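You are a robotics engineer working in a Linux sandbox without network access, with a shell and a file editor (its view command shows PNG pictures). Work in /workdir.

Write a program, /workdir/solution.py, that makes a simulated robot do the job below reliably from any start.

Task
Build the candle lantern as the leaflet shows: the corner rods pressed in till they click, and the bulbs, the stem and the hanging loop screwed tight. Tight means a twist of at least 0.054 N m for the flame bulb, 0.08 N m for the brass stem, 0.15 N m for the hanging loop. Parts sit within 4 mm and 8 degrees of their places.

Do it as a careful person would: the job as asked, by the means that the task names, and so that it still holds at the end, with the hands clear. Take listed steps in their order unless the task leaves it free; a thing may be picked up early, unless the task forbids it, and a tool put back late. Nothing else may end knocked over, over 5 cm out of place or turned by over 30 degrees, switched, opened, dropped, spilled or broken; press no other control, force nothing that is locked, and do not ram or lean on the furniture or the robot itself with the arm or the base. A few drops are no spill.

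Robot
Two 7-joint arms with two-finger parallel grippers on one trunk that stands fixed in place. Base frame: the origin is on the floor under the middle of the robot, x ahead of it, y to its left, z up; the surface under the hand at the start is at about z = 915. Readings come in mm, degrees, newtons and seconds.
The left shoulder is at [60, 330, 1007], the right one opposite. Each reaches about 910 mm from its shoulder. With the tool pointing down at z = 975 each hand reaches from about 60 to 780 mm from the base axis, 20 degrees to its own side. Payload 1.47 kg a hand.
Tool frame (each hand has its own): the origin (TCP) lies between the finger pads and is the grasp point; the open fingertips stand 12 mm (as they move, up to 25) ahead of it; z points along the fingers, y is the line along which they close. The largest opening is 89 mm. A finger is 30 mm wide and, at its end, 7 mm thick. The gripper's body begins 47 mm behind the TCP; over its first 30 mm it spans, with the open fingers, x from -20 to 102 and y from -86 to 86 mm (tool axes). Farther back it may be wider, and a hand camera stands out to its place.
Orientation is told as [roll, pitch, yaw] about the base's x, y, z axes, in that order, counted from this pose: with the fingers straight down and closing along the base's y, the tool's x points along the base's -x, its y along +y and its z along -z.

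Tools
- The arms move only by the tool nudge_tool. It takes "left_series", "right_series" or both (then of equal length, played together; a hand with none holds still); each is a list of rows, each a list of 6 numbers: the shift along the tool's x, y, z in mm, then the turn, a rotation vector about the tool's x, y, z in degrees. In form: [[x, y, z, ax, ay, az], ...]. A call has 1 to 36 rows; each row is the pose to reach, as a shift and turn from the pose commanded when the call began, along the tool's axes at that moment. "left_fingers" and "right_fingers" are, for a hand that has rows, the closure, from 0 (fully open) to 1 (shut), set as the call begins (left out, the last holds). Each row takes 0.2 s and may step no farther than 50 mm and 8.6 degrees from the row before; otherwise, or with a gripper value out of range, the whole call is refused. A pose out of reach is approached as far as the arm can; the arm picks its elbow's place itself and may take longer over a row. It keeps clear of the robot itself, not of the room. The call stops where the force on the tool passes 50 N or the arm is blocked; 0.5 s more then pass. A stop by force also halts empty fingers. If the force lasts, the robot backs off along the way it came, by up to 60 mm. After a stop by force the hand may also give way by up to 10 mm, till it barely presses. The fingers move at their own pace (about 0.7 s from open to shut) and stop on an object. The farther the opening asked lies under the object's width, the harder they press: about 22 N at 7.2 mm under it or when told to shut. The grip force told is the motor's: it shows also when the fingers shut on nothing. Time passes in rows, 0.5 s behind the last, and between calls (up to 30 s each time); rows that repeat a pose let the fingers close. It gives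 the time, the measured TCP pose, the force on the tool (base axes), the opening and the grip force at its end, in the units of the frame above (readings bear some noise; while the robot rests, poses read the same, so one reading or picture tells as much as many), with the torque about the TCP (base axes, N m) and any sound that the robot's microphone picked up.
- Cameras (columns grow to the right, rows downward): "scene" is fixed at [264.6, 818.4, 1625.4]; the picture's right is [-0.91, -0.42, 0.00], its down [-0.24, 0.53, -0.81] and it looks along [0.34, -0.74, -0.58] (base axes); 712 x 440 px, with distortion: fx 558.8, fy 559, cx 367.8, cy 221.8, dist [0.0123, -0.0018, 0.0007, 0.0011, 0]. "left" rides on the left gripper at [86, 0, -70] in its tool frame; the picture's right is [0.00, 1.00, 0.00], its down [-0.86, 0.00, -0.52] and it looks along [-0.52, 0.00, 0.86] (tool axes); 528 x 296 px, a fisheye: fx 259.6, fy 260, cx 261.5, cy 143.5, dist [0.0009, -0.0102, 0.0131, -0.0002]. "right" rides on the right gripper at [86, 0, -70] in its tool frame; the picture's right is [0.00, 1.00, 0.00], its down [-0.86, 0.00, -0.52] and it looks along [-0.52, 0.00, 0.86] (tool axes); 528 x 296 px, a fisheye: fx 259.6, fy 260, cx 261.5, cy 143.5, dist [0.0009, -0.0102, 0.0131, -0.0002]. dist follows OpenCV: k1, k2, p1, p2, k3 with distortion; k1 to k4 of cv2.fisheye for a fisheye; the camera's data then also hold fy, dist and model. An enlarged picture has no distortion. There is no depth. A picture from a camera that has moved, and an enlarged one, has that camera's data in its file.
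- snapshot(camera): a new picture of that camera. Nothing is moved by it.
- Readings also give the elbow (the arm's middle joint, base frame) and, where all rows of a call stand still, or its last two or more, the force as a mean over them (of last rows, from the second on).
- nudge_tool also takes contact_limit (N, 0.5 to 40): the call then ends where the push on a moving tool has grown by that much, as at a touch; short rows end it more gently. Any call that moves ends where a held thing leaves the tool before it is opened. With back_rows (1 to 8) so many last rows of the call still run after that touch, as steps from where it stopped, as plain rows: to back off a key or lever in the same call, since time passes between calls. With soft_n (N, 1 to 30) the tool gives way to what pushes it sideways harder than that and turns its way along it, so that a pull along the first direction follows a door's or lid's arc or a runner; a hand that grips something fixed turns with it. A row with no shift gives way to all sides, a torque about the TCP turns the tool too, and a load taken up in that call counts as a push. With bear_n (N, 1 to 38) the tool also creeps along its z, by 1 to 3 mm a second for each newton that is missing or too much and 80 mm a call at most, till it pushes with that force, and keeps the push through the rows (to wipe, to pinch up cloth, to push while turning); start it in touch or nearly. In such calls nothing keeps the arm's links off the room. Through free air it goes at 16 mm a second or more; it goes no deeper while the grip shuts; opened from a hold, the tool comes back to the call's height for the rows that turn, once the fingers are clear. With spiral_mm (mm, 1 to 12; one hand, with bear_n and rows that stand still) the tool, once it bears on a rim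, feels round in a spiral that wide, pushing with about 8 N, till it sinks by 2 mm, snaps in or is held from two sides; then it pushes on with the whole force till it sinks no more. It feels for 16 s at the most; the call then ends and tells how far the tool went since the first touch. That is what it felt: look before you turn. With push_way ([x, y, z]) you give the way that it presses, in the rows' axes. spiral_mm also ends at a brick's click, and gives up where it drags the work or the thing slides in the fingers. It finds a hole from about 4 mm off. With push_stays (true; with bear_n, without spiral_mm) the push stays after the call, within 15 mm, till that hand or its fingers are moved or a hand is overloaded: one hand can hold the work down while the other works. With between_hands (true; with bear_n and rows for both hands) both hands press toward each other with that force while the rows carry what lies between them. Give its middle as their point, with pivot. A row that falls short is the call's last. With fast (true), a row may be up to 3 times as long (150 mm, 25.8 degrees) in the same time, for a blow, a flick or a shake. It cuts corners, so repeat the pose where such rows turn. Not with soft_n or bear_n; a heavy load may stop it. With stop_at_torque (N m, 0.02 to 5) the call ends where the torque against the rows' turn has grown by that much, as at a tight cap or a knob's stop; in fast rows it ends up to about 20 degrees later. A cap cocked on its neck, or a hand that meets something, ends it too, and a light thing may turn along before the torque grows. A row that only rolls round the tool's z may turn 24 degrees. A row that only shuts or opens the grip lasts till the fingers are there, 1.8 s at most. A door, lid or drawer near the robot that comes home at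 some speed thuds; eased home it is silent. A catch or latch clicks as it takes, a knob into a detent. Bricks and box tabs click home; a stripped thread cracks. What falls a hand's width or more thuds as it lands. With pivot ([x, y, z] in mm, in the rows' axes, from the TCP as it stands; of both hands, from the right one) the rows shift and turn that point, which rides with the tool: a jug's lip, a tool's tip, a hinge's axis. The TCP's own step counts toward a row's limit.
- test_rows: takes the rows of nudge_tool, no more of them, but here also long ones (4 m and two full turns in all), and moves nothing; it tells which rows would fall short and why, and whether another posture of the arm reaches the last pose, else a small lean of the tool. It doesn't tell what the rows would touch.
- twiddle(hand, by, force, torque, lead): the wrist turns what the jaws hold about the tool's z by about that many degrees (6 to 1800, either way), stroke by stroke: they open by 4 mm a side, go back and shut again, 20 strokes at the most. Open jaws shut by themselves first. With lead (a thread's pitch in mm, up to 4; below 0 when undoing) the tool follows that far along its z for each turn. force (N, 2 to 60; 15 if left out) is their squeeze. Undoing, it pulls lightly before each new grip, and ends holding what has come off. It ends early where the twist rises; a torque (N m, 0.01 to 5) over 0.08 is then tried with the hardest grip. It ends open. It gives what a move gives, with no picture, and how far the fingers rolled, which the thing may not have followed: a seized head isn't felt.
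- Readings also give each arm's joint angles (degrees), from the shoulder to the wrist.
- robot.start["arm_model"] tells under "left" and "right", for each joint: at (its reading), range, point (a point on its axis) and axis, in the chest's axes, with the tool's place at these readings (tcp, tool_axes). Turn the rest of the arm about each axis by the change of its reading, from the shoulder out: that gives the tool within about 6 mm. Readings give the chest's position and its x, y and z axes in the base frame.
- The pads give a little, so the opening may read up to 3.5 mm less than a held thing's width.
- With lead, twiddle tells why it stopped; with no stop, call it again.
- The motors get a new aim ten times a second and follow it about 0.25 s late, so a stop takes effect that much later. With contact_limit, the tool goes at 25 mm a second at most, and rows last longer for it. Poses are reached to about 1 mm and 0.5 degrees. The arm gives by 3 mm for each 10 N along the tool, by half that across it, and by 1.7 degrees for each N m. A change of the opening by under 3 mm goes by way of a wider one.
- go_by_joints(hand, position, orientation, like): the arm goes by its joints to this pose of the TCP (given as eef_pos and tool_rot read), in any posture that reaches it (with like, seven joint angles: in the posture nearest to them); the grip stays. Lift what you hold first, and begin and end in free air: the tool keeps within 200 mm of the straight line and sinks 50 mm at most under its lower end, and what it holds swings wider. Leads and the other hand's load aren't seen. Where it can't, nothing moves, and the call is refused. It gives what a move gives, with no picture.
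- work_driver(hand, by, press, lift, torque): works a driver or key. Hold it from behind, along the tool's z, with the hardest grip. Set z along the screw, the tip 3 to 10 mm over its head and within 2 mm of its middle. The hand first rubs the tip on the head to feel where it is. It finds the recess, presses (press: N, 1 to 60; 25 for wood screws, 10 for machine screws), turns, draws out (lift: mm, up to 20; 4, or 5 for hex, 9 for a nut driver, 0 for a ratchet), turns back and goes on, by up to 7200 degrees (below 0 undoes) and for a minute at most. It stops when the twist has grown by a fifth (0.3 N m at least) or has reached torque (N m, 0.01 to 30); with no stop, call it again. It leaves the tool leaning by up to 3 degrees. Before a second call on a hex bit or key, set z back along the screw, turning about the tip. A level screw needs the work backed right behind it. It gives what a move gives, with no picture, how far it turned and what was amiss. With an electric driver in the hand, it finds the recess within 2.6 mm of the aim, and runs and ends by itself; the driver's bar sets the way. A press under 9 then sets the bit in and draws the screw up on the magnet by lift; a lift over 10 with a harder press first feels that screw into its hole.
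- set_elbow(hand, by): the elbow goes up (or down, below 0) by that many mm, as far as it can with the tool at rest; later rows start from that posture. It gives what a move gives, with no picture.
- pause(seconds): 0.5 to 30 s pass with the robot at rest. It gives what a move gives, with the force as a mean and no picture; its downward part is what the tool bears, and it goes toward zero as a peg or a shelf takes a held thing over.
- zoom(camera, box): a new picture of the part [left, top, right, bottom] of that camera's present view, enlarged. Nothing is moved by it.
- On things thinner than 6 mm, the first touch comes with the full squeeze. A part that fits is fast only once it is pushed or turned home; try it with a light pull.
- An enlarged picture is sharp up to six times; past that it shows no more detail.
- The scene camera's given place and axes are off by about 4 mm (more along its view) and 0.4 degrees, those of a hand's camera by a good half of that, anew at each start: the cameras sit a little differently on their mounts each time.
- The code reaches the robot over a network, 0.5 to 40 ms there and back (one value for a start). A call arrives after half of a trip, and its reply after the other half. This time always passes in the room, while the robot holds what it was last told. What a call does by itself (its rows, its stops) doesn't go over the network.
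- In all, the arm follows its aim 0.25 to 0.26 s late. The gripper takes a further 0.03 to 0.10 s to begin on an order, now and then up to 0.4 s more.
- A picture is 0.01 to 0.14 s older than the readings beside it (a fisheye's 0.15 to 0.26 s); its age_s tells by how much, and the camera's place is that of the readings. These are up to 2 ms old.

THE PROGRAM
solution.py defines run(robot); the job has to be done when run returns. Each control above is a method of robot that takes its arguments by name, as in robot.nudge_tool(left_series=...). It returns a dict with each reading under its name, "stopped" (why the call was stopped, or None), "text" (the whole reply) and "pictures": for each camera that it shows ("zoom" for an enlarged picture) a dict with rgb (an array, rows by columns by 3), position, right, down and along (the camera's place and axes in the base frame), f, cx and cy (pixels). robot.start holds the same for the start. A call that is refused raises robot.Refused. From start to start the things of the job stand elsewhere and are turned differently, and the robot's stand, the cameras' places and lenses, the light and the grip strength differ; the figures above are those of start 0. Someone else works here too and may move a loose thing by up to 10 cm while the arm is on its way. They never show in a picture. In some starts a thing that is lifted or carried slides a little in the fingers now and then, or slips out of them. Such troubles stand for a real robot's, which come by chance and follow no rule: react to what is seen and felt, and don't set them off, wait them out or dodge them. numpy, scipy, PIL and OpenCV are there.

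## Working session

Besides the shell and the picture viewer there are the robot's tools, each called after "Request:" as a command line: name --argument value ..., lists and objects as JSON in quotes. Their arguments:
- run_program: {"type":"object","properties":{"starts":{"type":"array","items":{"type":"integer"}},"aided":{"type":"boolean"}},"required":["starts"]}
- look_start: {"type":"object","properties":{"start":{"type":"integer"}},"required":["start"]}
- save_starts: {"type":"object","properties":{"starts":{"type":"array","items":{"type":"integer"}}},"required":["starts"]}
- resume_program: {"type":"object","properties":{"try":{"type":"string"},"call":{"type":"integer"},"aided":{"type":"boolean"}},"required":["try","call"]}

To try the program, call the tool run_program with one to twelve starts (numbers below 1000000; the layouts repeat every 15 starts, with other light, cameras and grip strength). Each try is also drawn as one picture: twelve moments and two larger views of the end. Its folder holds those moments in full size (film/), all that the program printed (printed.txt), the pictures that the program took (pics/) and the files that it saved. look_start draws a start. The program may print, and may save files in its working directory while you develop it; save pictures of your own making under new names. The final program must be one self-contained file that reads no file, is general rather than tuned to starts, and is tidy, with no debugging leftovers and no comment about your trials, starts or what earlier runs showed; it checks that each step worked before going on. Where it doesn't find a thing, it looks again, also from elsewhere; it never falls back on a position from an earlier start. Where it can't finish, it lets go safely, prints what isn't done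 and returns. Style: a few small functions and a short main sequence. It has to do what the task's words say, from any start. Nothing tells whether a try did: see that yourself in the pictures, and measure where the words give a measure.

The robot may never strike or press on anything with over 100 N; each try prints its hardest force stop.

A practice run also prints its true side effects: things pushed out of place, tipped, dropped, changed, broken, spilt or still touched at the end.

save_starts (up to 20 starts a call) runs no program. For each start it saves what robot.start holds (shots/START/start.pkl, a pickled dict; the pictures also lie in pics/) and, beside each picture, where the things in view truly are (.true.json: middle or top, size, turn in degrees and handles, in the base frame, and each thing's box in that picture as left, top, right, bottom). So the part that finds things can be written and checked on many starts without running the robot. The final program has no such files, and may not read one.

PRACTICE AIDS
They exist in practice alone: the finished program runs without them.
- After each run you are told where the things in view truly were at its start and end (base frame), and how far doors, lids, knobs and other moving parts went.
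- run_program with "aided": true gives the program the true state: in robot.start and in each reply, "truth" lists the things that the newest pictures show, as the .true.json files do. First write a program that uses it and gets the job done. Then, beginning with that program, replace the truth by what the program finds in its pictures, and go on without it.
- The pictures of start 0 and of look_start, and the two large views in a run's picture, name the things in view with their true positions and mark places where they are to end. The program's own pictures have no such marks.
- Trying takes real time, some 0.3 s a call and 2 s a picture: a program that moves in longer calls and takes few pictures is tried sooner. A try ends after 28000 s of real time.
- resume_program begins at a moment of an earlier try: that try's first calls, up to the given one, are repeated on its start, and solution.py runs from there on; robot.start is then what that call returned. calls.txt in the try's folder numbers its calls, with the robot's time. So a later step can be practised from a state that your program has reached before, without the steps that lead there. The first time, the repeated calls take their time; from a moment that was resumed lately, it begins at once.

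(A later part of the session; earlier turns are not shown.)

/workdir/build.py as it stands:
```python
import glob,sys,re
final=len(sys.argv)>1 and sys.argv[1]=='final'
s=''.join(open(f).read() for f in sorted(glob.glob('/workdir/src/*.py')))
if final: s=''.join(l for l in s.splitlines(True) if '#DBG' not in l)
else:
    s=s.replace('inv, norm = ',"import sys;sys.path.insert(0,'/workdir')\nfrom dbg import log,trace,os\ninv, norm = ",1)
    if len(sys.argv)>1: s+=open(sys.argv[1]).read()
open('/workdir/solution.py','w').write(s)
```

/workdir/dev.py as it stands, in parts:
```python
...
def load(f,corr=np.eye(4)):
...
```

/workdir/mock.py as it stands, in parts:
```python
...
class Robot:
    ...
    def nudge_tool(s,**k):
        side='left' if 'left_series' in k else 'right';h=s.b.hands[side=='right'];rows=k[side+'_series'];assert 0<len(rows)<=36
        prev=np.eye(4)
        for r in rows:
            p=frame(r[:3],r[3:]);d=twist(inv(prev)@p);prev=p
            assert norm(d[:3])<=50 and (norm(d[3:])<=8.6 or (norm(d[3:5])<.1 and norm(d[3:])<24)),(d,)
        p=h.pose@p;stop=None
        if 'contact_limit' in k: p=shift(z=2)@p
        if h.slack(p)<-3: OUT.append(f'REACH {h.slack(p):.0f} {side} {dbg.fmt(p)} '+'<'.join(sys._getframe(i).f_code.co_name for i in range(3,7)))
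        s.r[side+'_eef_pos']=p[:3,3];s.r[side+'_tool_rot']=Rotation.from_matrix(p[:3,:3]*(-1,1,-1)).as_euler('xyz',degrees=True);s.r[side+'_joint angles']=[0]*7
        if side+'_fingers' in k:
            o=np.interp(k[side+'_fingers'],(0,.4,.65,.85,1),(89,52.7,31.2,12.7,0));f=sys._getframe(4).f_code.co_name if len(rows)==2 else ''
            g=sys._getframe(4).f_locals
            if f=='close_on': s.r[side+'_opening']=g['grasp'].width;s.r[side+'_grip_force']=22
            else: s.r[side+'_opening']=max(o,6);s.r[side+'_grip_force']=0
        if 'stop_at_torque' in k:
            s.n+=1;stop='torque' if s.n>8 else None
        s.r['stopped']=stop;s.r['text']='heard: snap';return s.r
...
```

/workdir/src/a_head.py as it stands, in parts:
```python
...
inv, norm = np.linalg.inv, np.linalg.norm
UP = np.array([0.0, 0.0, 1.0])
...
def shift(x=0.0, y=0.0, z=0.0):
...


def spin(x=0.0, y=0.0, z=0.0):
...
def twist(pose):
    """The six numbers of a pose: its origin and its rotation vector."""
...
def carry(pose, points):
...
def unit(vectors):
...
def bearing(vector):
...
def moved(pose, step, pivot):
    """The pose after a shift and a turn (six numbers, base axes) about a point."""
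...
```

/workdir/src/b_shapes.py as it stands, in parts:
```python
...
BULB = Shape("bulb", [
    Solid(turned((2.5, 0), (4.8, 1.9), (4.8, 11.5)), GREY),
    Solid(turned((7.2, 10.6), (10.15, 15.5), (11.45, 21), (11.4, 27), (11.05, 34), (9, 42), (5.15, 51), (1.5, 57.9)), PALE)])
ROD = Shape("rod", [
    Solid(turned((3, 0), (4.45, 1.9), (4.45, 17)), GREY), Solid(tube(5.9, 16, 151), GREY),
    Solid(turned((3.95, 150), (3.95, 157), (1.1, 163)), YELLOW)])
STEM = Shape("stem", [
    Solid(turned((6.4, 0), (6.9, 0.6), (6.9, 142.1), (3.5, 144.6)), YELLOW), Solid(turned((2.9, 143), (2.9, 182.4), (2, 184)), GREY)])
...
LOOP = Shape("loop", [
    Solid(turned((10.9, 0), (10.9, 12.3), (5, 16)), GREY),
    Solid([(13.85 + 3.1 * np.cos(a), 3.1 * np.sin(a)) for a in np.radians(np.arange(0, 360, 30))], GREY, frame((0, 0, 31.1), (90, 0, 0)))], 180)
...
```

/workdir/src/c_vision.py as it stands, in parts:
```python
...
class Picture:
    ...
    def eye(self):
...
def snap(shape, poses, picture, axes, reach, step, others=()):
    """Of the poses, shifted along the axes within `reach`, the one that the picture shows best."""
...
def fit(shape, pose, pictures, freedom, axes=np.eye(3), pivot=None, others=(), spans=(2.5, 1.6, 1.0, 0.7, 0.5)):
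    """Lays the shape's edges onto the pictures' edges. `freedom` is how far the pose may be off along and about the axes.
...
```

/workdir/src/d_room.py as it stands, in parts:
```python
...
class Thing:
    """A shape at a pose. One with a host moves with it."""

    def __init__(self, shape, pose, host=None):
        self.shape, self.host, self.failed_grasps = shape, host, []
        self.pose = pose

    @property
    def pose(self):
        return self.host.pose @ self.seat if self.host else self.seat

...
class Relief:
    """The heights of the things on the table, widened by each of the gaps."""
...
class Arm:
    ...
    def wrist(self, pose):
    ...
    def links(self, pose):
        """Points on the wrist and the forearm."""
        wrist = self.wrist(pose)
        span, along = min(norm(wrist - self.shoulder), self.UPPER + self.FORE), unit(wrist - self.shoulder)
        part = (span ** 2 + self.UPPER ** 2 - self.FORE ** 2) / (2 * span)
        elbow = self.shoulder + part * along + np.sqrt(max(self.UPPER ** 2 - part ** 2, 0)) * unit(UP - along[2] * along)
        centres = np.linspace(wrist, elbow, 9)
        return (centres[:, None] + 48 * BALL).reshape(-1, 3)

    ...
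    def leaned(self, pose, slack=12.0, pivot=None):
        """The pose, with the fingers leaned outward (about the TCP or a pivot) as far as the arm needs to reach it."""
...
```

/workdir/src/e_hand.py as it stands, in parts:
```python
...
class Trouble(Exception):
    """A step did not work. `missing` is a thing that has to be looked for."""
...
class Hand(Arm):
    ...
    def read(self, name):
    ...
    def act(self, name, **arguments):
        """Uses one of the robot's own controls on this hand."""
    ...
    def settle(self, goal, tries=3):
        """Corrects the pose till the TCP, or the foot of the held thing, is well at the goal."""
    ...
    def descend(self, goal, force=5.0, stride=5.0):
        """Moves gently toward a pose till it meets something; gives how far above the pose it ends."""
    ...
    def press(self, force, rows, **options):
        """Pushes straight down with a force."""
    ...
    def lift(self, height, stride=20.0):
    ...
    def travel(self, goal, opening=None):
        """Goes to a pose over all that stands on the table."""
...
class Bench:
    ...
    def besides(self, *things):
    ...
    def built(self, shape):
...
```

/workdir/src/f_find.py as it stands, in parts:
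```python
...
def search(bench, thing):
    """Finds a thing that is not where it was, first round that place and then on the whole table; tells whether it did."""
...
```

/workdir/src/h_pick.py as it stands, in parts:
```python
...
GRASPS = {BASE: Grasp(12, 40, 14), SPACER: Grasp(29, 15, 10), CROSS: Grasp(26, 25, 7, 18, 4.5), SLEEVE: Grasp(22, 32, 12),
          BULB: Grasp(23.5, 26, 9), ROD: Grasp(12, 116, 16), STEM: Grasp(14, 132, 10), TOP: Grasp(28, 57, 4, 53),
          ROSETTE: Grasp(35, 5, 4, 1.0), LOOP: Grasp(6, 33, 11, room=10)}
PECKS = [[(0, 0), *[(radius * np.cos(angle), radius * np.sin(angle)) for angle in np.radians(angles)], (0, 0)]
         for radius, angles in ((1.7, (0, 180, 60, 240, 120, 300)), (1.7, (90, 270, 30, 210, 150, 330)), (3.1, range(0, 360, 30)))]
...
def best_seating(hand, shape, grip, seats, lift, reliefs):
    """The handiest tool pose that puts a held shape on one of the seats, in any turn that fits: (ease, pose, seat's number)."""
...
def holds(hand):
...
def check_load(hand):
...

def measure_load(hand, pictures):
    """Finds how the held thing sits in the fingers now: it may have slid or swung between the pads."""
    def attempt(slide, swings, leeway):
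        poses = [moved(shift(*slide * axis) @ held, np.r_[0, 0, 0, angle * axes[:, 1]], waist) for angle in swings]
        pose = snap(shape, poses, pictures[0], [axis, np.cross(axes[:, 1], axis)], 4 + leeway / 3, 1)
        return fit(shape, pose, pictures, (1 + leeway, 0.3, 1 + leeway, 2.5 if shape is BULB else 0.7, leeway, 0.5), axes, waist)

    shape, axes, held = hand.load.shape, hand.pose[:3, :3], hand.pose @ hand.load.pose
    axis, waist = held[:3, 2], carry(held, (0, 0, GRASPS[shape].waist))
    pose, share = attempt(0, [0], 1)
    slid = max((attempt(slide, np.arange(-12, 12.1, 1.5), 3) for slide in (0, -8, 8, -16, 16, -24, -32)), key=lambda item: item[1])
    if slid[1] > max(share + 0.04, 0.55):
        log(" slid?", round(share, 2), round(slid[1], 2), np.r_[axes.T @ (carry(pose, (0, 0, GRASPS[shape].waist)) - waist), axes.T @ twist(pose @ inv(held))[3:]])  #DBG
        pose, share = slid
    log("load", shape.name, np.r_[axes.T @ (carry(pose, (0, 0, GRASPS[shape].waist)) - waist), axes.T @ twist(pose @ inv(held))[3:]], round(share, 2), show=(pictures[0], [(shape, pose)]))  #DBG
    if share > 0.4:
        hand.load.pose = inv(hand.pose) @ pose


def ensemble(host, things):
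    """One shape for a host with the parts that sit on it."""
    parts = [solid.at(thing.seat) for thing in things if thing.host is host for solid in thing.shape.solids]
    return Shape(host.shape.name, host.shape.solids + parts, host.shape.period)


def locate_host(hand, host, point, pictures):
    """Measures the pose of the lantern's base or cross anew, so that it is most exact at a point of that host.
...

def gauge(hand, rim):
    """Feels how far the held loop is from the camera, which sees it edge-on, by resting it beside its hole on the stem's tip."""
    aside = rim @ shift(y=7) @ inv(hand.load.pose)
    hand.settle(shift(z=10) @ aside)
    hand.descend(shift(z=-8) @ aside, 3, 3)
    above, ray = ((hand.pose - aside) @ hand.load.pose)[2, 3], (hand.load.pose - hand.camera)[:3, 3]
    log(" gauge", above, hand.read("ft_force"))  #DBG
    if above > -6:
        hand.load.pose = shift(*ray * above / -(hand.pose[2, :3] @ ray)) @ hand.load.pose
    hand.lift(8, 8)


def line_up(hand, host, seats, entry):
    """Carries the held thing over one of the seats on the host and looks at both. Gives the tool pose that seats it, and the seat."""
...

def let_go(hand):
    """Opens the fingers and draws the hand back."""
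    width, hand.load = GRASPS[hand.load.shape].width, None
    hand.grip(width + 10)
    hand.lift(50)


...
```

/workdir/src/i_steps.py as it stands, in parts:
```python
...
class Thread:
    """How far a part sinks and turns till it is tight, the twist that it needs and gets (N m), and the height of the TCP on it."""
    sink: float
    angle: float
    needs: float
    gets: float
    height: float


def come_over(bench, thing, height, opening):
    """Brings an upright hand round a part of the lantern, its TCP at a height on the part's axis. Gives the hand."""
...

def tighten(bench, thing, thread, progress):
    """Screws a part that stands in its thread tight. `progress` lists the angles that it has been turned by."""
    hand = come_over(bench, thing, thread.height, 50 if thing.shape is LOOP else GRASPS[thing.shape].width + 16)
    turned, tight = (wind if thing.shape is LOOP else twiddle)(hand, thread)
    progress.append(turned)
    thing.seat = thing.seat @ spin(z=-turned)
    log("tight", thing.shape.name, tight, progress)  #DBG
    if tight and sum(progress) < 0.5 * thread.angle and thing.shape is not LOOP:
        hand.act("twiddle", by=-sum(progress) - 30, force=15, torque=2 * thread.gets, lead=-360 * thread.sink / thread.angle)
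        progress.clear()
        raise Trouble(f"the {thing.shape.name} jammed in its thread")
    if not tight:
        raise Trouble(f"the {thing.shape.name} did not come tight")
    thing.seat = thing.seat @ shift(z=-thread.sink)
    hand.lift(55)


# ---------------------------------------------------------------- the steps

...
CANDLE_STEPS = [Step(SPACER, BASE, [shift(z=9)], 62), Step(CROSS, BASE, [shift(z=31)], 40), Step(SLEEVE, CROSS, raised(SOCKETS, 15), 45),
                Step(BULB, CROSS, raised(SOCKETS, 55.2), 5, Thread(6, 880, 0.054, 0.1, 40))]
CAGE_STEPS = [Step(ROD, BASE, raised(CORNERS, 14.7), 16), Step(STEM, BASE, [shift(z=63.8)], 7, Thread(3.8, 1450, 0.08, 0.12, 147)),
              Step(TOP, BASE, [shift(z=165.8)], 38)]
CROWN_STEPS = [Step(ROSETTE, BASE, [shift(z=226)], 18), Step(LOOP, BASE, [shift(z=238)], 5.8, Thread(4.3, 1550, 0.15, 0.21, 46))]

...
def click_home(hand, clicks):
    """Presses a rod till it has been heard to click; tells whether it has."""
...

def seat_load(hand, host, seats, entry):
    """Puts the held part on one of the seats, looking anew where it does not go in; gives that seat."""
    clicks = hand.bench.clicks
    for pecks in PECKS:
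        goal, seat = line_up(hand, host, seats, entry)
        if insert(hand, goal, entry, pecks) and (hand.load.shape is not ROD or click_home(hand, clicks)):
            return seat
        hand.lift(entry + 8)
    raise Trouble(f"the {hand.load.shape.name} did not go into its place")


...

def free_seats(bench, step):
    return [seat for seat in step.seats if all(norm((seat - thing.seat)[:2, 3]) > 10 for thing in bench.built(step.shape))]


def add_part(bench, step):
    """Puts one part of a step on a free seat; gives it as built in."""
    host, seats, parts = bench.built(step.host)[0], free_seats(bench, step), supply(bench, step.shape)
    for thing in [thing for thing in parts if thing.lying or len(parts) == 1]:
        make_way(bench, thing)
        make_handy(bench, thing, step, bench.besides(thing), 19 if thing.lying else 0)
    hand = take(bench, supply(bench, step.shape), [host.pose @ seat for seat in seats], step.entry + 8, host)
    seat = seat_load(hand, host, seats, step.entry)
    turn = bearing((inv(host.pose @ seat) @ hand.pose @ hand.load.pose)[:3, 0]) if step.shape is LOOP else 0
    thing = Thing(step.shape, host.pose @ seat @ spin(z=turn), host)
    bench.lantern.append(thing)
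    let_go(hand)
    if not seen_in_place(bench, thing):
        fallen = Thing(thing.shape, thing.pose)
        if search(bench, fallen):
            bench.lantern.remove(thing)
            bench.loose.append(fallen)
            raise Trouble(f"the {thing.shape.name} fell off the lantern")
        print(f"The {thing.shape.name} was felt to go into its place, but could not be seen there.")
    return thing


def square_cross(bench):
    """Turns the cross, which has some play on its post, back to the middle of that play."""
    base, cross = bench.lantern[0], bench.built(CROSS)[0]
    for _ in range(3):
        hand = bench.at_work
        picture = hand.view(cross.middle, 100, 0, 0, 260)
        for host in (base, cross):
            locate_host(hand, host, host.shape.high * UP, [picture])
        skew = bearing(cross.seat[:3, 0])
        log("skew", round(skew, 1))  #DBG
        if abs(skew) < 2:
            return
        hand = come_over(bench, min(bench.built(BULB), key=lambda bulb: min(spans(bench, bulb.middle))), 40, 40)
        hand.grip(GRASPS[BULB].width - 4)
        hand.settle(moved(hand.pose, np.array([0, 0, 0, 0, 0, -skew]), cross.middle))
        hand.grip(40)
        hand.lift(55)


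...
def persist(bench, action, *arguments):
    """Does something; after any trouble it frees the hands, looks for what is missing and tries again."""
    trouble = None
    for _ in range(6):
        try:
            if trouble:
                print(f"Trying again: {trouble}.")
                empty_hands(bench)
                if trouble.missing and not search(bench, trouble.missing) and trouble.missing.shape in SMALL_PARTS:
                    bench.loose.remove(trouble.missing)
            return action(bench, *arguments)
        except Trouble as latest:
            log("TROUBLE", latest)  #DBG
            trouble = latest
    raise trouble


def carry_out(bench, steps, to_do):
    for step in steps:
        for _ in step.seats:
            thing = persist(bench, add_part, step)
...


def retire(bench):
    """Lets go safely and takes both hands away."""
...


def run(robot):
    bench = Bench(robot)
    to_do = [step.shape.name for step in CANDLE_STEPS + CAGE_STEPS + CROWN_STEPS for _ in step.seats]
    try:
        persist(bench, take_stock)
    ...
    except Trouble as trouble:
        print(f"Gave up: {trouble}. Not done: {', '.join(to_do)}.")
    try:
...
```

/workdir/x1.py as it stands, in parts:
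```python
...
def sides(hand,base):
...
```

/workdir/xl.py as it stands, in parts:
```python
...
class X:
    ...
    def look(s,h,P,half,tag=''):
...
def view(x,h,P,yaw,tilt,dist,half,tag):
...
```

```bash
cd /workdir && cp -r src src_026 && python3 - <<'E'
import re
def sub(f,a,b):
    s=open(f).read();assert s.count(a)==1,(f,a,s.count(a));open(f,'w').write(s.replace(a,b))
f='src/d_room.py'
sub(f,'''        """Points on the wrist and the forearm."""''','''        """Points on the forearm, which bulges sideways at the wrist."""''')
sub(f,'''        centres = np.linspace(wrist, elbow, 9)
''','''        centres, hinge = np.linspace(wrist, elbow, 9), unit(np.cross(wrist - elbow, pose[:3, 2]))
        centres = np.concatenate([centres, centres[:4] + 45 * hinge, centres[:4] - 45 * hinge])
''')
f='src/h_pick.py'
s=open(f).read()
a=s.index('def measure_load');b=s.index('def ensemble')
s=s[:a]+'''def measure_load(hand, pictures):
    """Finds how the held thing sits in the fingers now: it may have slid or swung between the pads, and a bulb may have rolled.
    The camera sees the loop edge-on and cannot tell a slide from a shift across, so the loop is taken to slide only."""
    def attempt(slide, turns, leeway):
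        poses = [moved(shift(*slide * axis) @ held, np.r_[0, 0, 0, axes[:, :2] @ turn], waist) for turn in turns]
        pose = snap(shape, poses, pictures[0], [axis, across][:1 + shifts], 4 + leeway / 3, 1)
        return fit(shape, pose, pictures, ((1 + leeway) * shifts, 0.3, 1 + leeway, 2.5 if shape is BULB else 0.7, leeway, 0.5), axes, waist)

    shape, held = hand.load.shape, hand.pose @ hand.load.pose
    axis, waist, shifts = held[:3, 2], carry(held, (0, 0, GRASPS[shape].waist)), shape is not LOOP
    across = unit(np.cross(hand.pose[:3, 1], axis))
    axes = np.c_[across, np.cross(axis, across), axis]
    turns = list(itertools.product(range(-15, 16, 3), range(-12, 13, 3))) if shape is BULB else [(0, swing) for swing in np.arange(-12, 12.1, 1.5)]
    pose, share = attempt(0, [(0, 0)], 1)
    slid = max((attempt(slide, turns, 3) for slide in (0, -8, 8, -16, 16, -24, -32)), key=lambda item: item[1])
    if slid[1] > max(share + 0.04, 0.55):
        log(" slid?", round(share, 2), round(slid[1], 2), np.r_[axes.T @ (carry(pose, (0, 0, GRASPS[shape].waist)) - waist), axes.T @ twist(pose @ inv(held))[3:]])  #DBG
        pose, share = slid
    log("load", shape.name, np.r_[axes.T @ (carry(pose, (0, 0, GRASPS[shape].waist)) - waist), axes.T @ twist(pose @ inv(held))[3:]], round(share, 2), pose, show=(pictures[0], [(shape, pose)]))  #DBG
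    if share > 0.4:
        hand.load.pose = inv(hand.pose) @ pose


'''+s[b:]
a=s.index('def gauge');b=s.index('def let_go')
s=s[:a]+'''def line_up(hand, host, seats, entry, hover):
    """Carries the held thing over one of the seats on the host and looks at both. Gives the tool pose that seats it, and the seat."""
    bench, shape = hand.bench, hand.load.shape
    reliefs = Relief(bench.besides(host)), Relief([host])
    comfort, goal, number = best_seating(hand, shape, hand.load.pose, [host.pose @ seat for seat in seats], entry + 8, reliefs)
    if comfort <= -1:
        raise Trouble(f"the {shape.name} cannot be brought to its place as it is held")
    turned_seat = inv(host.pose) @ goal @ hand.load.pose
    hand.travel(hand.leaned(shift(z=entry + hover) @ goal, 4))
    check_load(hand)
    held, mouth = hand.pose @ hand.load.pose, carry(turned_seat, (0, 0, entry))
    pictures = [hand.look(carry(held, shape.middle), shape.radius + 12), hand.look(carry(host.pose, mouth), host.shape.radius * 0.85)]
    if shape in (ROD, STEM):
        pictures.append(hand.look(held[:3, 3], 40))
    measure_load(hand, pictures if shape in (ROD, STEM) else pictures[:1])
    locate_host(hand, host, mouth, pictures[1:] + pictures[:1])
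    target = host.pose @ turned_seat
    if not shape.period:
        target = target @ spin(z=bearing((inv(target) @ hand.pose @ hand.load.pose)[:3, 0]))
    return target @ inv(hand.load.pose), seats[number]


def gauge(hand, goal, entry, aside):
    """Rests the held thing on the rim beside its seat, to feel the height from which it has to sink in. Gives the corrected goal.
    What the camera has got wrong lies mostly along its line of sight."""
    rim = shift(*(aside * goal[:3, 1] + entry * UP)) @ goal
    hand.settle(shift(z=8) @ rim)
    hand.descend(shift(z=-9) @ rim, 3, 3)
    above, sight = ((hand.pose - rim) @ hand.load.pose)[2, 3], unit((goal @ (hand.load.pose - hand.camera))[:3, 3])
    log(" gauge", above, hand.read("ft_force"))  #DBG
    hand.lift(6, 6)
    way = sight[2] * sight + 0.2 * UP
    return shift(*above * way / way[2]) @ goal


def lower(hand, goal, entry, feel):
    """Lowers the held thing toward its seat and presses it home; gives how far short of the seat it stays.
    With `feel` it feels round for the way in where it lands on a rim."""
    def short():
        return ((hand.pose - goal) @ hand.load.pose)[2, 3]

    def press_on():
        while (before := short()) > 1.5 and holds(hand):
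            hand.press(12 if entry > SHALLOW else 7, min(int(before / 3) + 5, 36), soft_n=2)
            log(" bear", ((hand.pose - goal) @ hand.load.pose)[:3, 3], hand.read("ft_force"))  #DBG
            if short() > before - 1.5:
                break

    hand.settle(shift(z=entry + 3) @ goal, 5)
    hand.descend(shift(z=-4) @ goal)
    log(" down", ((hand.pose - goal) @ hand.load.pose)[:3, 3], hand.read("ft_force"))  #DBG
    press_on()
    if feel and short() > entry - 5 and holds(hand):
        hand.press(12, 3, spiral_mm=4)
        log(" spiral", ((hand.pose - goal) @ hand.load.pose)[:3, 3], hand.read("ft_force"))  #DBG
        press_on()
    check_load(hand)
    return short()


def insert(hand, goal, entry, pecks):
    """Puts the held thing on its seat, trying a little to each side where it does not go in; tells whether it did."""
    highest, clicks = 0.0, hand.bench.clicks
    for x, y in pecks:
        log(" peck", x, y) if x or y else None  #DBG
        short = lower(hand, shift(x, y) @ goal, entry, feel=entry > SHALLOW and not (x or y))
        if abs(short) < 2.3 or entry > SHALLOW and (short < np.clip(highest - 3, 3, 5) or hand.bench.clicks > clicks):
            return True
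        highest = max(highest, short)
        hand.lift(max(entry - short, 0) + 11, 12)
    return False


'''+s[b:]
s=s.replace('''PECKS = [[''','''SHALLOW = 10.0
PECKS = [[''')
open(f,'w').write(s)
f='src/i_steps.py'
sub(f,'''    """How far a part sinks and turns till it is tight, the twist that it needs and gets (N m), and the height of the TCP on it."""
''','''    """How far a part sinks and turns till it is tight, the twist that it needs and gets (N m), the height of the TCP on it,
    and how far beside the thread it rests on a rim."""
''')
sub(f,'''    height: float

''','''    height: float
    rim: float

''')
sub(f,'Thread(6, 880, 0.054, 0.1, 40)','Thread(6, 880, 0.054, 0.1, 40, 6.7)')
sub(f,'Thread(3.8, 1450, 0.08, 0.12, 147)','Thread(3.8, 1450, 0.08, 0.12, 147, 5.3)')
sub(f,'[shift(z=238)], 5.8, Thread(4.3, 1550, 0.15, 0.21, 46)','[shift(z=237.6)], 5.1, Thread(4, 1550, 0.15, 0.21, 46, 7)')
s=open(f).read()
a=s.index('def seat_load');b=s.index('def free_seats')
s=s[:a]+'''def seat_load(hand, step, host, seats):
    """Puts the held part on one of the seats, looking anew and from another height where it does not go in; gives that seat."""
    clicks = hand.bench.clicks
    for pecks, hover in zip(PECKS, (55, 35, 75) if step.shape is STEM else (22, 40, 30)):
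        goal, seat = line_up(hand, host, seats, step.entry, hover)
        if step.thread:
            goal = gauge(hand, goal, step.entry, step.thread.rim)
        if insert(hand, goal, step.entry, pecks) and (step.shape is not ROD or click_home(hand, clicks)):
            return seat
        hand.lift(step.entry + 8)
    raise Trouble(f"the {step.shape.name} did not go into its place")


def seen_in_place(bench, thing):
    """Whether a part is seen on its seat, from where the hand is or else from two other sides."""
    hand, others, radius = bench.at_work, bench.besides(thing), thing.shape.radius + 30
    for winding in (None, 70, -70):
        picture = hand.look(thing.middle, radius) if winding is None else hand.view(thing.middle, radius, winding, 0, 200)
        pose = snap(thing.shape, [thing.pose], picture, np.eye(3)[:2], 3, 1, others)
        pose, share = fit(thing.shape, pose, [picture], (2, 2, 2, 2, 2, 3), others=others)
        log("check", thing.shape.name, twist(inv(thing.pose) @ pose), round(share, 2), show=(picture, [(thing.shape, pose)], others))  #DBG
        if share > 0.6:
            return True
    return False


'''+s[b:]
s=s.replace('seat = seat_load(hand, host, seats, step.entry)','seat = seat_load(hand, step, host, seats)')
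open(f,'w').write(s)
E
grep -n "def add_part" -A26 src/i_steps.py | head -5
```

```text
246:def add_part(bench, step):
247-    """Puts one part of a step on a free seat; gives it as built in."""
248-    host, seats, parts = bench.built(step.host)[0], free_seats(bench, step), supply(bench, step.shape)
249-    for thing in [thing for thing in parts if thing.lying or len(parts) == 1]:
250-        make_way(bench, thing)
```

```bash
cd /workdir && python3 - <<'E'
def sub(f,a,b):
    s=open(f).read();assert s.count(a)==1,(f,a,s.count(a));open(f,'w').write(s.replace(a,b))
f='src/d_room.py'
sub(f,'''    """A shape at a pose. One with a host moves with it."""''','''    """A shape at a pose. One with a host moves with it. `screwed` is the angle that it has been turned into its thread."""''')
sub(f,'''        self.pose = pose

    @property
    def pose(self):
        return self.host''','''        self.pose, self.screwed, self.tight = pose, 0.0, False

    @property
    def pose(self):
        return self.host''')
f='src/i_steps.py'
s=open(f).read()
a=s.index('def tighten');b=s.index('# ---------------------------------------------------------------- the steps')
s=s[:a]+'''def fallen(bench, thing):
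    """Counts a part of the lantern as loose again, and gives the trouble to raise."""
    bench.lantern.remove(thing)
    bench.loose.append(Thing(thing.shape, thing.pose))
    return Trouble(f"the {thing.shape.name} fell off the lantern", bench.loose[-1])


def tighten(bench, thing, thread):
    """Screws a part that stands in its thread tight. One that jams early is screwed out again."""
    hand = come_over(bench, thing, thread.height, 50 if thing.shape is LOOP else GRASPS[thing.shape].width + 16)
    turned, tight = (wind if thing.shape is LOOP else twiddle)(hand, thread)
    thing.screwed += turned
    thing.seat = thing.seat @ spin(z=-turned)
    log("tight", thing.shape.name, tight, thing.screwed)  #DBG
    if not tight:
        raise Trouble(f"the {thing.shape.name} did not come tight") if thing.screwed else fallen(bench, thing)
    if thing.screwed < 0.5 * thread.angle:
        if thing.shape is not LOOP:
            hand.act("twiddle", by=-thing.screwed - 30, force=15, torque=2 * thread.gets, lead=-360 * thread.sink / thread.angle)
            thing.screwed = 0.0
        raise Trouble(f"the {thing.shape.name} jammed in its thread")
    thing.seat, thing.tight = thing.seat @ shift(z=-thread.sink), True
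    hand.lift(55)


'''+s[b:]
a=s.index('    if not seen_in_place(bench, thing):');b=s.index('def square_cross')
s=s[:a]+'''    if not seen_in_place(bench, thing) and not step.thread:
        raise fallen(bench, thing)
    return thing


def advance(bench, step):
    """Adds one part of a step and screws it tight if it has a thread. After a trouble it goes on with the part that is not tight."""
    unscrewed = [thing for thing in bench.built(step.shape) if step.thread and not thing.tight]
    thing = unscrewed[0] if unscrewed else add_part(bench, step)
    if step.thread:
        tighten(bench, thing, step.thread)


def to_do(bench, steps):
    """The steps that are not done, each as often as it has parts left."""
    done = [thing.shape for step in steps for thing in bench.built(step.shape) if thing.tight or not step.thread]
    return [step for step in steps for _ in step.seats[done.count(step.shape):]]


'''+s[b:]
a=s.index('def carry_out');b=s.index('def retire')
s=s[:a]+'''def carry_out(bench, steps):
    while left := to_do(bench, steps):
        persist(bench, advance, left[0])


'''+s[b:]
s=s.replace('''    to_do = [step.shape.name for step in CANDLE_STEPS + CAGE_STEPS + CROWN_STEPS for _ in step.seats]
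''','').replace(', to_do)',')').replace('''        print(f"Gave up: {trouble}. Not done: {', '.join(to_do)}.")''','''        left = [step.shape.name for step in to_do(bench, CANDLE_STEPS + CAGE_STEPS + CROWN_STEPS)]
        print(f"Gave up: {trouble}. Not done: {', '.join(left)}.")''').replace('for _ in range(6):\n        try','for _ in range(8):\n        try')
open(f,'w').write(s)
E
sed -n '/^def add_part/,/^def advance/p' src/i_steps.py
```

```text
def add_part(bench, step):
    """Puts one part of a step on a free seat; gives it as built in."""
    host, seats, parts = bench.built(step.host)[0], free_seats(bench, step), supply(bench, step.shape)
    for thing in [thing for thing in parts if thing.lying or len(parts) == 1]:
        make_way(bench, thing)
        make_handy(bench, thing, step, bench.besides(thing), 19 if thing.lying else 0)
    hand = take(bench, supply(bench, step.shape), [host.pose @ seat for seat in seats], step.entry + 8, host)
    seat = seat_load(hand, step, host, seats)
    turn = bearing((inv(host.pose @ seat) @ hand.pose @ hand.load.pose)[:3, 0]) if step.shape is LOOP else 0
    thing = Thing(step.shape, host.pose @ seat @ spin(z=turn), host)
    bench.lantern.append(thing)
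    let_go(hand)
    if not seen_in_place(bench, thing) and not step.thread:
        raise fallen(bench, thing)
    return thing


def advance(bench, step):
```

```bash
cd /workdir && python3 - <<'E'
def sub(f,a,b):
    s=open(f).read();assert s.count(a)==1,(f,a,s.count(a));open(f,'w').write(s.replace(a,b))
sub('src/i_steps.py','''    if not seen_in_place(bench, thing) and not step.thread:
        raise fallen(bench, thing)
''','''    if not seen_in_place(bench, thing):
        if search(bench, Thing(thing.shape, thing.pose)):
            raise fallen(bench, thing)
        print(f"The {thing.shape.name} was felt to go into its place, but could not be seen there.")
''')
# the mock's gentle descents end 2 mm early; let them end near the seat or the rim instead
sub('mock.py',"if 'contact_limit' in k: p=shift(z=2)@p","if 'contact_limit' in k: p=shift(z={'gauge':9,'lower':4}.get(sys._getframe(5).f_code.co_name,2))@p")
E
python3 build.py && (python3 mock.py 026_start70 026_start69 026_start71 026_start72 026_start73 026_start74 026_start78 026_start81 > m1.txt 2>&1 & python3 mock.py 025_start61 025_start62 025_start63 025_start64 025_start65 025_start67 024_start60 > m2.txt 2>&1; wait); cat m1.txt m2.txt | cut -c1-900
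```

```text
The lantern is built.
== 70 44 s
base 30.7 left 0 0; set down base <390.0,150.0,-5.9 y-1.2 l0.0> [-0.4 -0.1 0.3]; rosette 27.1 left 330 20; set down rosette <405.0,-90.0,-4.0 y3.7 l0.0> [-0.4 -0.1 0.3]; spacer 32.6 left 345 0; cross 28.2 left 0 0; sleeve 30 right 45 0; sleeve 30 right 15 0; sleeve 29.9 right 0 0; sleeve 21.8 right 15 36; bulb 31 left 300 0; bulb 30.2 left 270 0; bulb 29.8 right 135 0; bulb 23.5 right 15 28; rod 30.8 right 60 0; rod 30.9 right 0 0; rod 30.7 right 60 0; rod 26.7 right 315 12; stem 31.6 right 45 0; top frame 32 left 0 0; rosette 31.3 left 300 0; loop 30.3 left 0 0
The lantern is built.
== 69 54 s
base 30.9 left 0 0; set down base <480.0,-25.0,-5.9 y-29.4 l0.0> [0.2 -0.1 -0.2]; rosette 32.7 right 45 0; set down rosette <350.0,175.0,-4.0 y14.0 l0.0> [-0.5 -0.4 -0.2]; loop 30.6 left 180 0; set down loop <355.0,345.0,-4.0 y33.5 l0.0> [0.2 -0.1 -0.2]; spacer 32.6 left 315 0; cross 28.8 left 0 0; sleeve 30 right 345 0; sleeve 30 right 15 0; sleeve 29.9 right 60 0; sleeve 29.9 right 30 0; bulb 31.4 right 60 0; bulb 31.3 right 60 0; bulb 30.9 right 75 0; bulb 24.7 left 330 20; rod 30.6 right 60 0; rod 30.4 right 60 0; rod 27.6 right 45 6; rod 27.4 right 30 6; stem 31.7 right 330 0; top frame 28.8 left 0 6; rosette 30.2 right 45 0; loop 27 left 0 6
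The lantern is built.
== 71 40 s
rosette 28.5 left 345 12; set down rosette <500.0,-150.0,-4.0 y-104.3 l0.0> [0.8 -0.3 -1]; loop 30.9 left 0 0; set down loop <350.0,-140.0,-4.0 y-111.6 l0.0> [0.8 -0.3 -1]; spacer 32.2 left 285 0; cross 28.9 left 0 0; sleeve 30 left 315 0; sleeve 30 left 300 0; sleeve 30 left 330 0; sleeve 30 right 0 0; bulb 31.4 left 285 0; bulb 31.3 left 285 0; bulb 31.3 left 285 0; bulb 31.2 left 60 0; rod 30.9 right 60 0; rod 30.5 right 60 0; rod 27.3 right 60 6; rod 25.6 right 45 20; stem 28.8 right 15 6; top frame 32 left 0 0; rosette 30.3 left 60 0; loop 30.2 left 0 0
The lantern is built.
== 72 39 s
rosette 32.7 left 345 0; set down rosette <535.0,335.0,-4.0 y17.4 l0.0> [0.4 -0.1 1]; spacer 32.6 left 345 0; cross 28.7 left 0 0; sleeve 30 right 60 0; sleeve 30 right 15 0; sleeve 26.7 right 345 6; sleeve 25.5 left 345 12; bulb 31.3 left 285 0; bulb 31.3 left 300 0; bulb 31.3 right 60 0; bulb 28 right 60 6; rod 30.8 right 60 0; rod 30.6 right 60 0; rod 27.8 right 45 6; rod 26.3 left 315 12; stem 28.7 right 45 6; top frame 31.9 left 0 0; rosette 30.4 left 345 0; loop 30 left 0 0
The lantern is built.
== 73 43 s
base 30.8 left 0 0; set down base <485.0,35.0,-5.9 y-0.8 l0.0> [0 -0.9 0.1]; rosette 29.5 left 330 6; set down rosette <525.0,320.0,-4.0 y31.5 l0.0> [0 -0.9 0.1]; loop 30.9 right 0 0; set down loop <350.0,-160.0,-3.9 y68.5 l0.0> [-0.8 0.7 -0.4]; spacer 32.7 left 315 0; cross 28.7 left 0 0; sleeve 30 right 345 0; sleeve 29.8 right 315 0; sleeve 29.8 right 330 0; sleeve 25.3 right 15 12; bulb 31.4 left 300 0; bulb 31.2 right 285 0; bulb 31.1 right 105 0; bulb 23.6 right 15 28; rod 30.8 right 60 0; rod 30.8 right 60 0; rod 30.6 right 60 0; rod 27.8 right 15 6; stem 31.8 right 45 0; top frame 31.9 left 0 0; rosette 30.2 left 330 0; loop 29.9 left 180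 0
The lantern is built.
== 74 39 s
base 30.9 left 0 0; set down base <485.0,35.0,-5.9 y-1.6 l0.0> [0.2 -0.1 -0.5]; spacer 29.5 left 345 6; cross 28.9 left 0 0; sleeve 29.9 left 285 0; sleeve 29.8 left 0 0; sleeve 29.8 right 60 0; sleeve 26.8 left 345 6; bulb 31.2 right 315 0; bulb 29.9 right 150 0; bulb 29.8 right 90 0; bulb 26.1 right 345 6; rod 30.8 right 60 0; rod 30.7 right 60 0; rod 30.5 right 60 0; rod 27.7 right 15 6; stem 31.6 right 75 0; top frame 31.8 left 0 0; rosette 30.2 left 300 0; loop 30 left 0 0
The lantern is built.
== 78 53 s
base 30.1 right 90 0; set down base <430.0,75.0,-5.9 y-58.5 l0.0> [-0.4 0.3 -1.1]; loop 28.9 left 0 0; set down loop <515.0,395.0,-3.9 y16.2 l0.0> [0 0.2 -0.1]; spacer 30.5 left 300 0; cross 28.6 left 0 0; sleeve 30 right 15 0; sleeve 30 left 315 0; sleeve 30 right 15 0; sleeve 29.8 right 0 0; bulb 18.1 right -179.6 -75; set down bulb <347.8,-221.3,10.9 y98.0 l96.5> [-0.4 0.3 -1.1]; bulb 21.2 right -179.6 -40; bulb 31.1 left 315 0; bulb 30.6 right 135 0; bulb 29.9 right 120 0; rod 30.8 right 60 0; rod 30.8 right 60 0; rod 30.8 right 300 0; rod 30.8 right 0 0; stem 31.9 right 300 0; top frame 32.1 left 0 0; rosette 29.7 right 30 0; loop 30.3 left 0 0
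The lantern is built.
== 81 46 s
base 30.8 left 0 0; set down base <485.0,35.0,-5.9 y1.4 l0.0> [-0.5 0.2 0.9]; rosette 32.7 left 330 0; set down rosette <505.0,395.0,-4.0 y75.2 l0.0> [-0.5 0.2 0.9]; spacer 29.4 right 30 6; cross 28.8 left 0 0; sleeve 30 right 30 0; sleeve 30 right 15 0; sleeve 28.9 right 150 0; sleeve 23.3 right 30 28; top frame 32.7 left 0 0; set down top frame <425.0,290.0,-3.9 y31.8 l0.0> [-0.5 0.2 0.9]; bulb 17.4 left 359.8 60; bulb 31.4 left 315 0; bulb 31.3 left 285 0; bulb 27.1 right 210 0; rod 30.6 right 60 0; rod 30.6 right 60 0; rod 30.5 right 60 0; rod 27.7 right 0 6; stem 31.5 right 45 0; top frame 31.8 left 0 0; rosette 30.2 left 300 0; loop 29.9 left 0 0
The lantern is built.
== 61 49 s
base 30.9 left 0 0; set down base <390.0,135.0,-5.9 y3.2 l0.0> [-0.7 -0.3 0.3]; rosette 32.6 right 90 0; set down rosette <505.0,-185.0,-4.0 y-119.0 l0.0> [-0.4 0.4 0.4]; spacer 31.6 left 0 0; cross 28.7 left 0 0; sleeve 30 left 315 0; sleeve 30 right 0 0; sleeve 30 right 45 0; sleeve 29.8 right 90 0; bulb 31.4 left 315 0; bulb 31.2 right 75 0; bulb 31.2 right 75 0; bulb 31 right 45 0; rod 27.1 right 60 6; rod 27 right 300 6; rod 26.6 right 45 12; rod 26.4 right 0 12; stem 28.6 right 0 6; top frame 32.1 left 0 0; rosette 27.6 left 225 -6; loop 30.2 left 0 0
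The lantern is built.
== 62 38 s
loop 31 right 0 0; set down loop <350.0,-250.0,-3.9 y53.7 l0.0> [0 0.1 0.5]; spacer 28.5 left 345 12; cross 28.8 left 0 0; sleeve 30 right 30 0; sleeve 26.6 left 330 6; sleeve 25.7 right 0 12; sleeve 24 right 15 20; bulb 31.4 left 300 0; bulb 31.4 right 60 0; bulb 31.3 left 270 0; bulb 30.9 left 300 0; rod 30.9 right 60 0; rod 30.8 right 60 0; rod 25.5 right 45 20; rod 25.4 right 15 20; stem 26.8 right 15 12; top frame 32 left 0 0; rosette 27.3 left 270 6; loop 29.6 left 180 0
The lantern is built.
== 63 52 s
base 27.5 right 90 6; set down base <430.0,70.0,-5.9 y-49.7 l0.0> [-0.4 0.3 -1.1]; loop 28.9 left 0 0; set down loop <515.0,395.0,-3.9 y18.0 l0.0> [0 0.2 -0.1]; spacer 28.4 left 315 0; cross 28.6 left 0 0; sleeve 30 right 30 0; sleeve 30 left 300 0; sleeve 30 right 15 0; sleeve 29.8 right 15 0; bulb 18.1 right -179.9 -75; set down bulb <347.3,-221.3,10.3 y96.9 l95.4> [-0.4 0.3 -1.1]; bulb 21.1 right -179.9 -40; bulb 31.1 left 315 0; bulb 30.3 right 315 0; bulb 29.9 right 120 0; rod 30.8 right 60 0; rod 30.8 right 60 0; rod 30.8 right 315 0; rod 30.6 right 300 0; stem 31.9 right 45 0; top frame 32.1 left 0 0; rosette 29.7 right 30 0; loop 30.4 left 0 0
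The lantern is built.
== 64 44 s
loop 26 left 0 12; set down loop <535.0,350.0,-3.9 y4.0 l0.0> [-0.1 0.2 -0.8]; spacer 32.6 left 0 0; cross 28.8 left 0 0; sleeve 30 left 345 0; sleeve 30 left 330 0; sleeve 30 right 45 0; sleeve 25.4 right 15 12; bulb 31.3 right 45 0; bulb 31.3 left 315 0; bulb 31.2 left 240 0; bulb 26.7 left 285 12; rod 30.8 right 60 0; rod 30.4 right 60 0; rod 26.9 right 45 12; rod 25.6 left 315 20; stem 27.2 right 90 -12; top frame 31.9 left 0 0; rosette 30.4 left 345 0; loop 30.2 left 0 0
The lantern is built.
== 65 40 s
spacer 32.7 left 345 0; cross 28.9 left 0 0; sleeve 30 left 300 0; sleeve 29.9 left 330 0; sleeve 26.6 left 300 6; sleeve 25.6 left 330 12; bulb 31.4 left 300 0; bulb 31.3 left 300 0; bulb 31 left 285 0; bulb 27 right 300 12; rod 30.8 right 60 0; rod 27.7 right 45 6; rod 27.7 right 45 6; rod 27.3 left 315 6; stem 26.8 right 0 12; top frame 31.9 left 0 0; rosette 30.2 left 300 0; loop 29.9 left 180 0
The lantern is built.
== 67 54 s
base 30.8 left 0 0; set down base <510.0,40.0,-5.9 y-71.1 l0.0> [0.4 0.2 -0.3]; rosette 28.8 left 315 0; set down rosette <380.0,240.0,-4.0 y-0.3 l0.0> [0.4 0.2 -0.3]; loop 30.5 left 0 0; set down loop <550.0,285.0,-4.0 y37.7 l0.0> [0.4 0.2 -0.3]; spacer 32.7 left 330 0; cross 28.7 left 0 0; sleeve 30 right 0 0; sleeve 30 right 30 0; sleeve 29.9 right 345 0; sleeve 29.8 left 15 0; bulb 31.4 left 300 0; bulb 31.3 right 75 0; bulb 31.2 left 285 0; bulb 30.4 right 315 0; rod 30.8 right 60 0; rod 30.8 right 60 0; rod 30.4 right 60 0; rod 26.9 right 30 12; stem 31.6 right 45 0; top frame 31.7 left 0 0; rosette 29.9 left 345 0; loop 27 left 0 6
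Trying again: no rosette was found.
Trying again: no rosette was found.
Trying again: no rosette was found.
Trying again: no rosette was found.
Trying again: no rosette was found.
Trying again: no rosette was found.
Trying again: no rosette was found.
Gave up: no rosette was found. Not done: rod, rod, rod, rod, stem, top frame, rosette, loop.
== 60 34 s
base 30.8 left 0 0; set down base <535.0,125.0,-5.9 y-53.6 l0.0> [-0.3 0.6 -0.5]; spacer 32.4 left 30 0; cross 28.8 left 0 0; sleeve 30 left 300 0; sleeve 30 left 315 0; sleeve 29.3 right 225 0; sleeve 24.6 right 15 20; bulb 21.8 left 179.8 -40; bulb 31.3 left 285 0; bulb 28.1 right 45 6; bulb 24.1 left 210 -20; TROUBLE no rosette was found; TROUBLE no rosette was found; TROUBLE no rosette was found; TROUBLE no rosette was found; TROUBLE no rosette was found; TROUBLE no rosette was found; TROUBLE no rosette was found; TROUBLE no rosette was found
```

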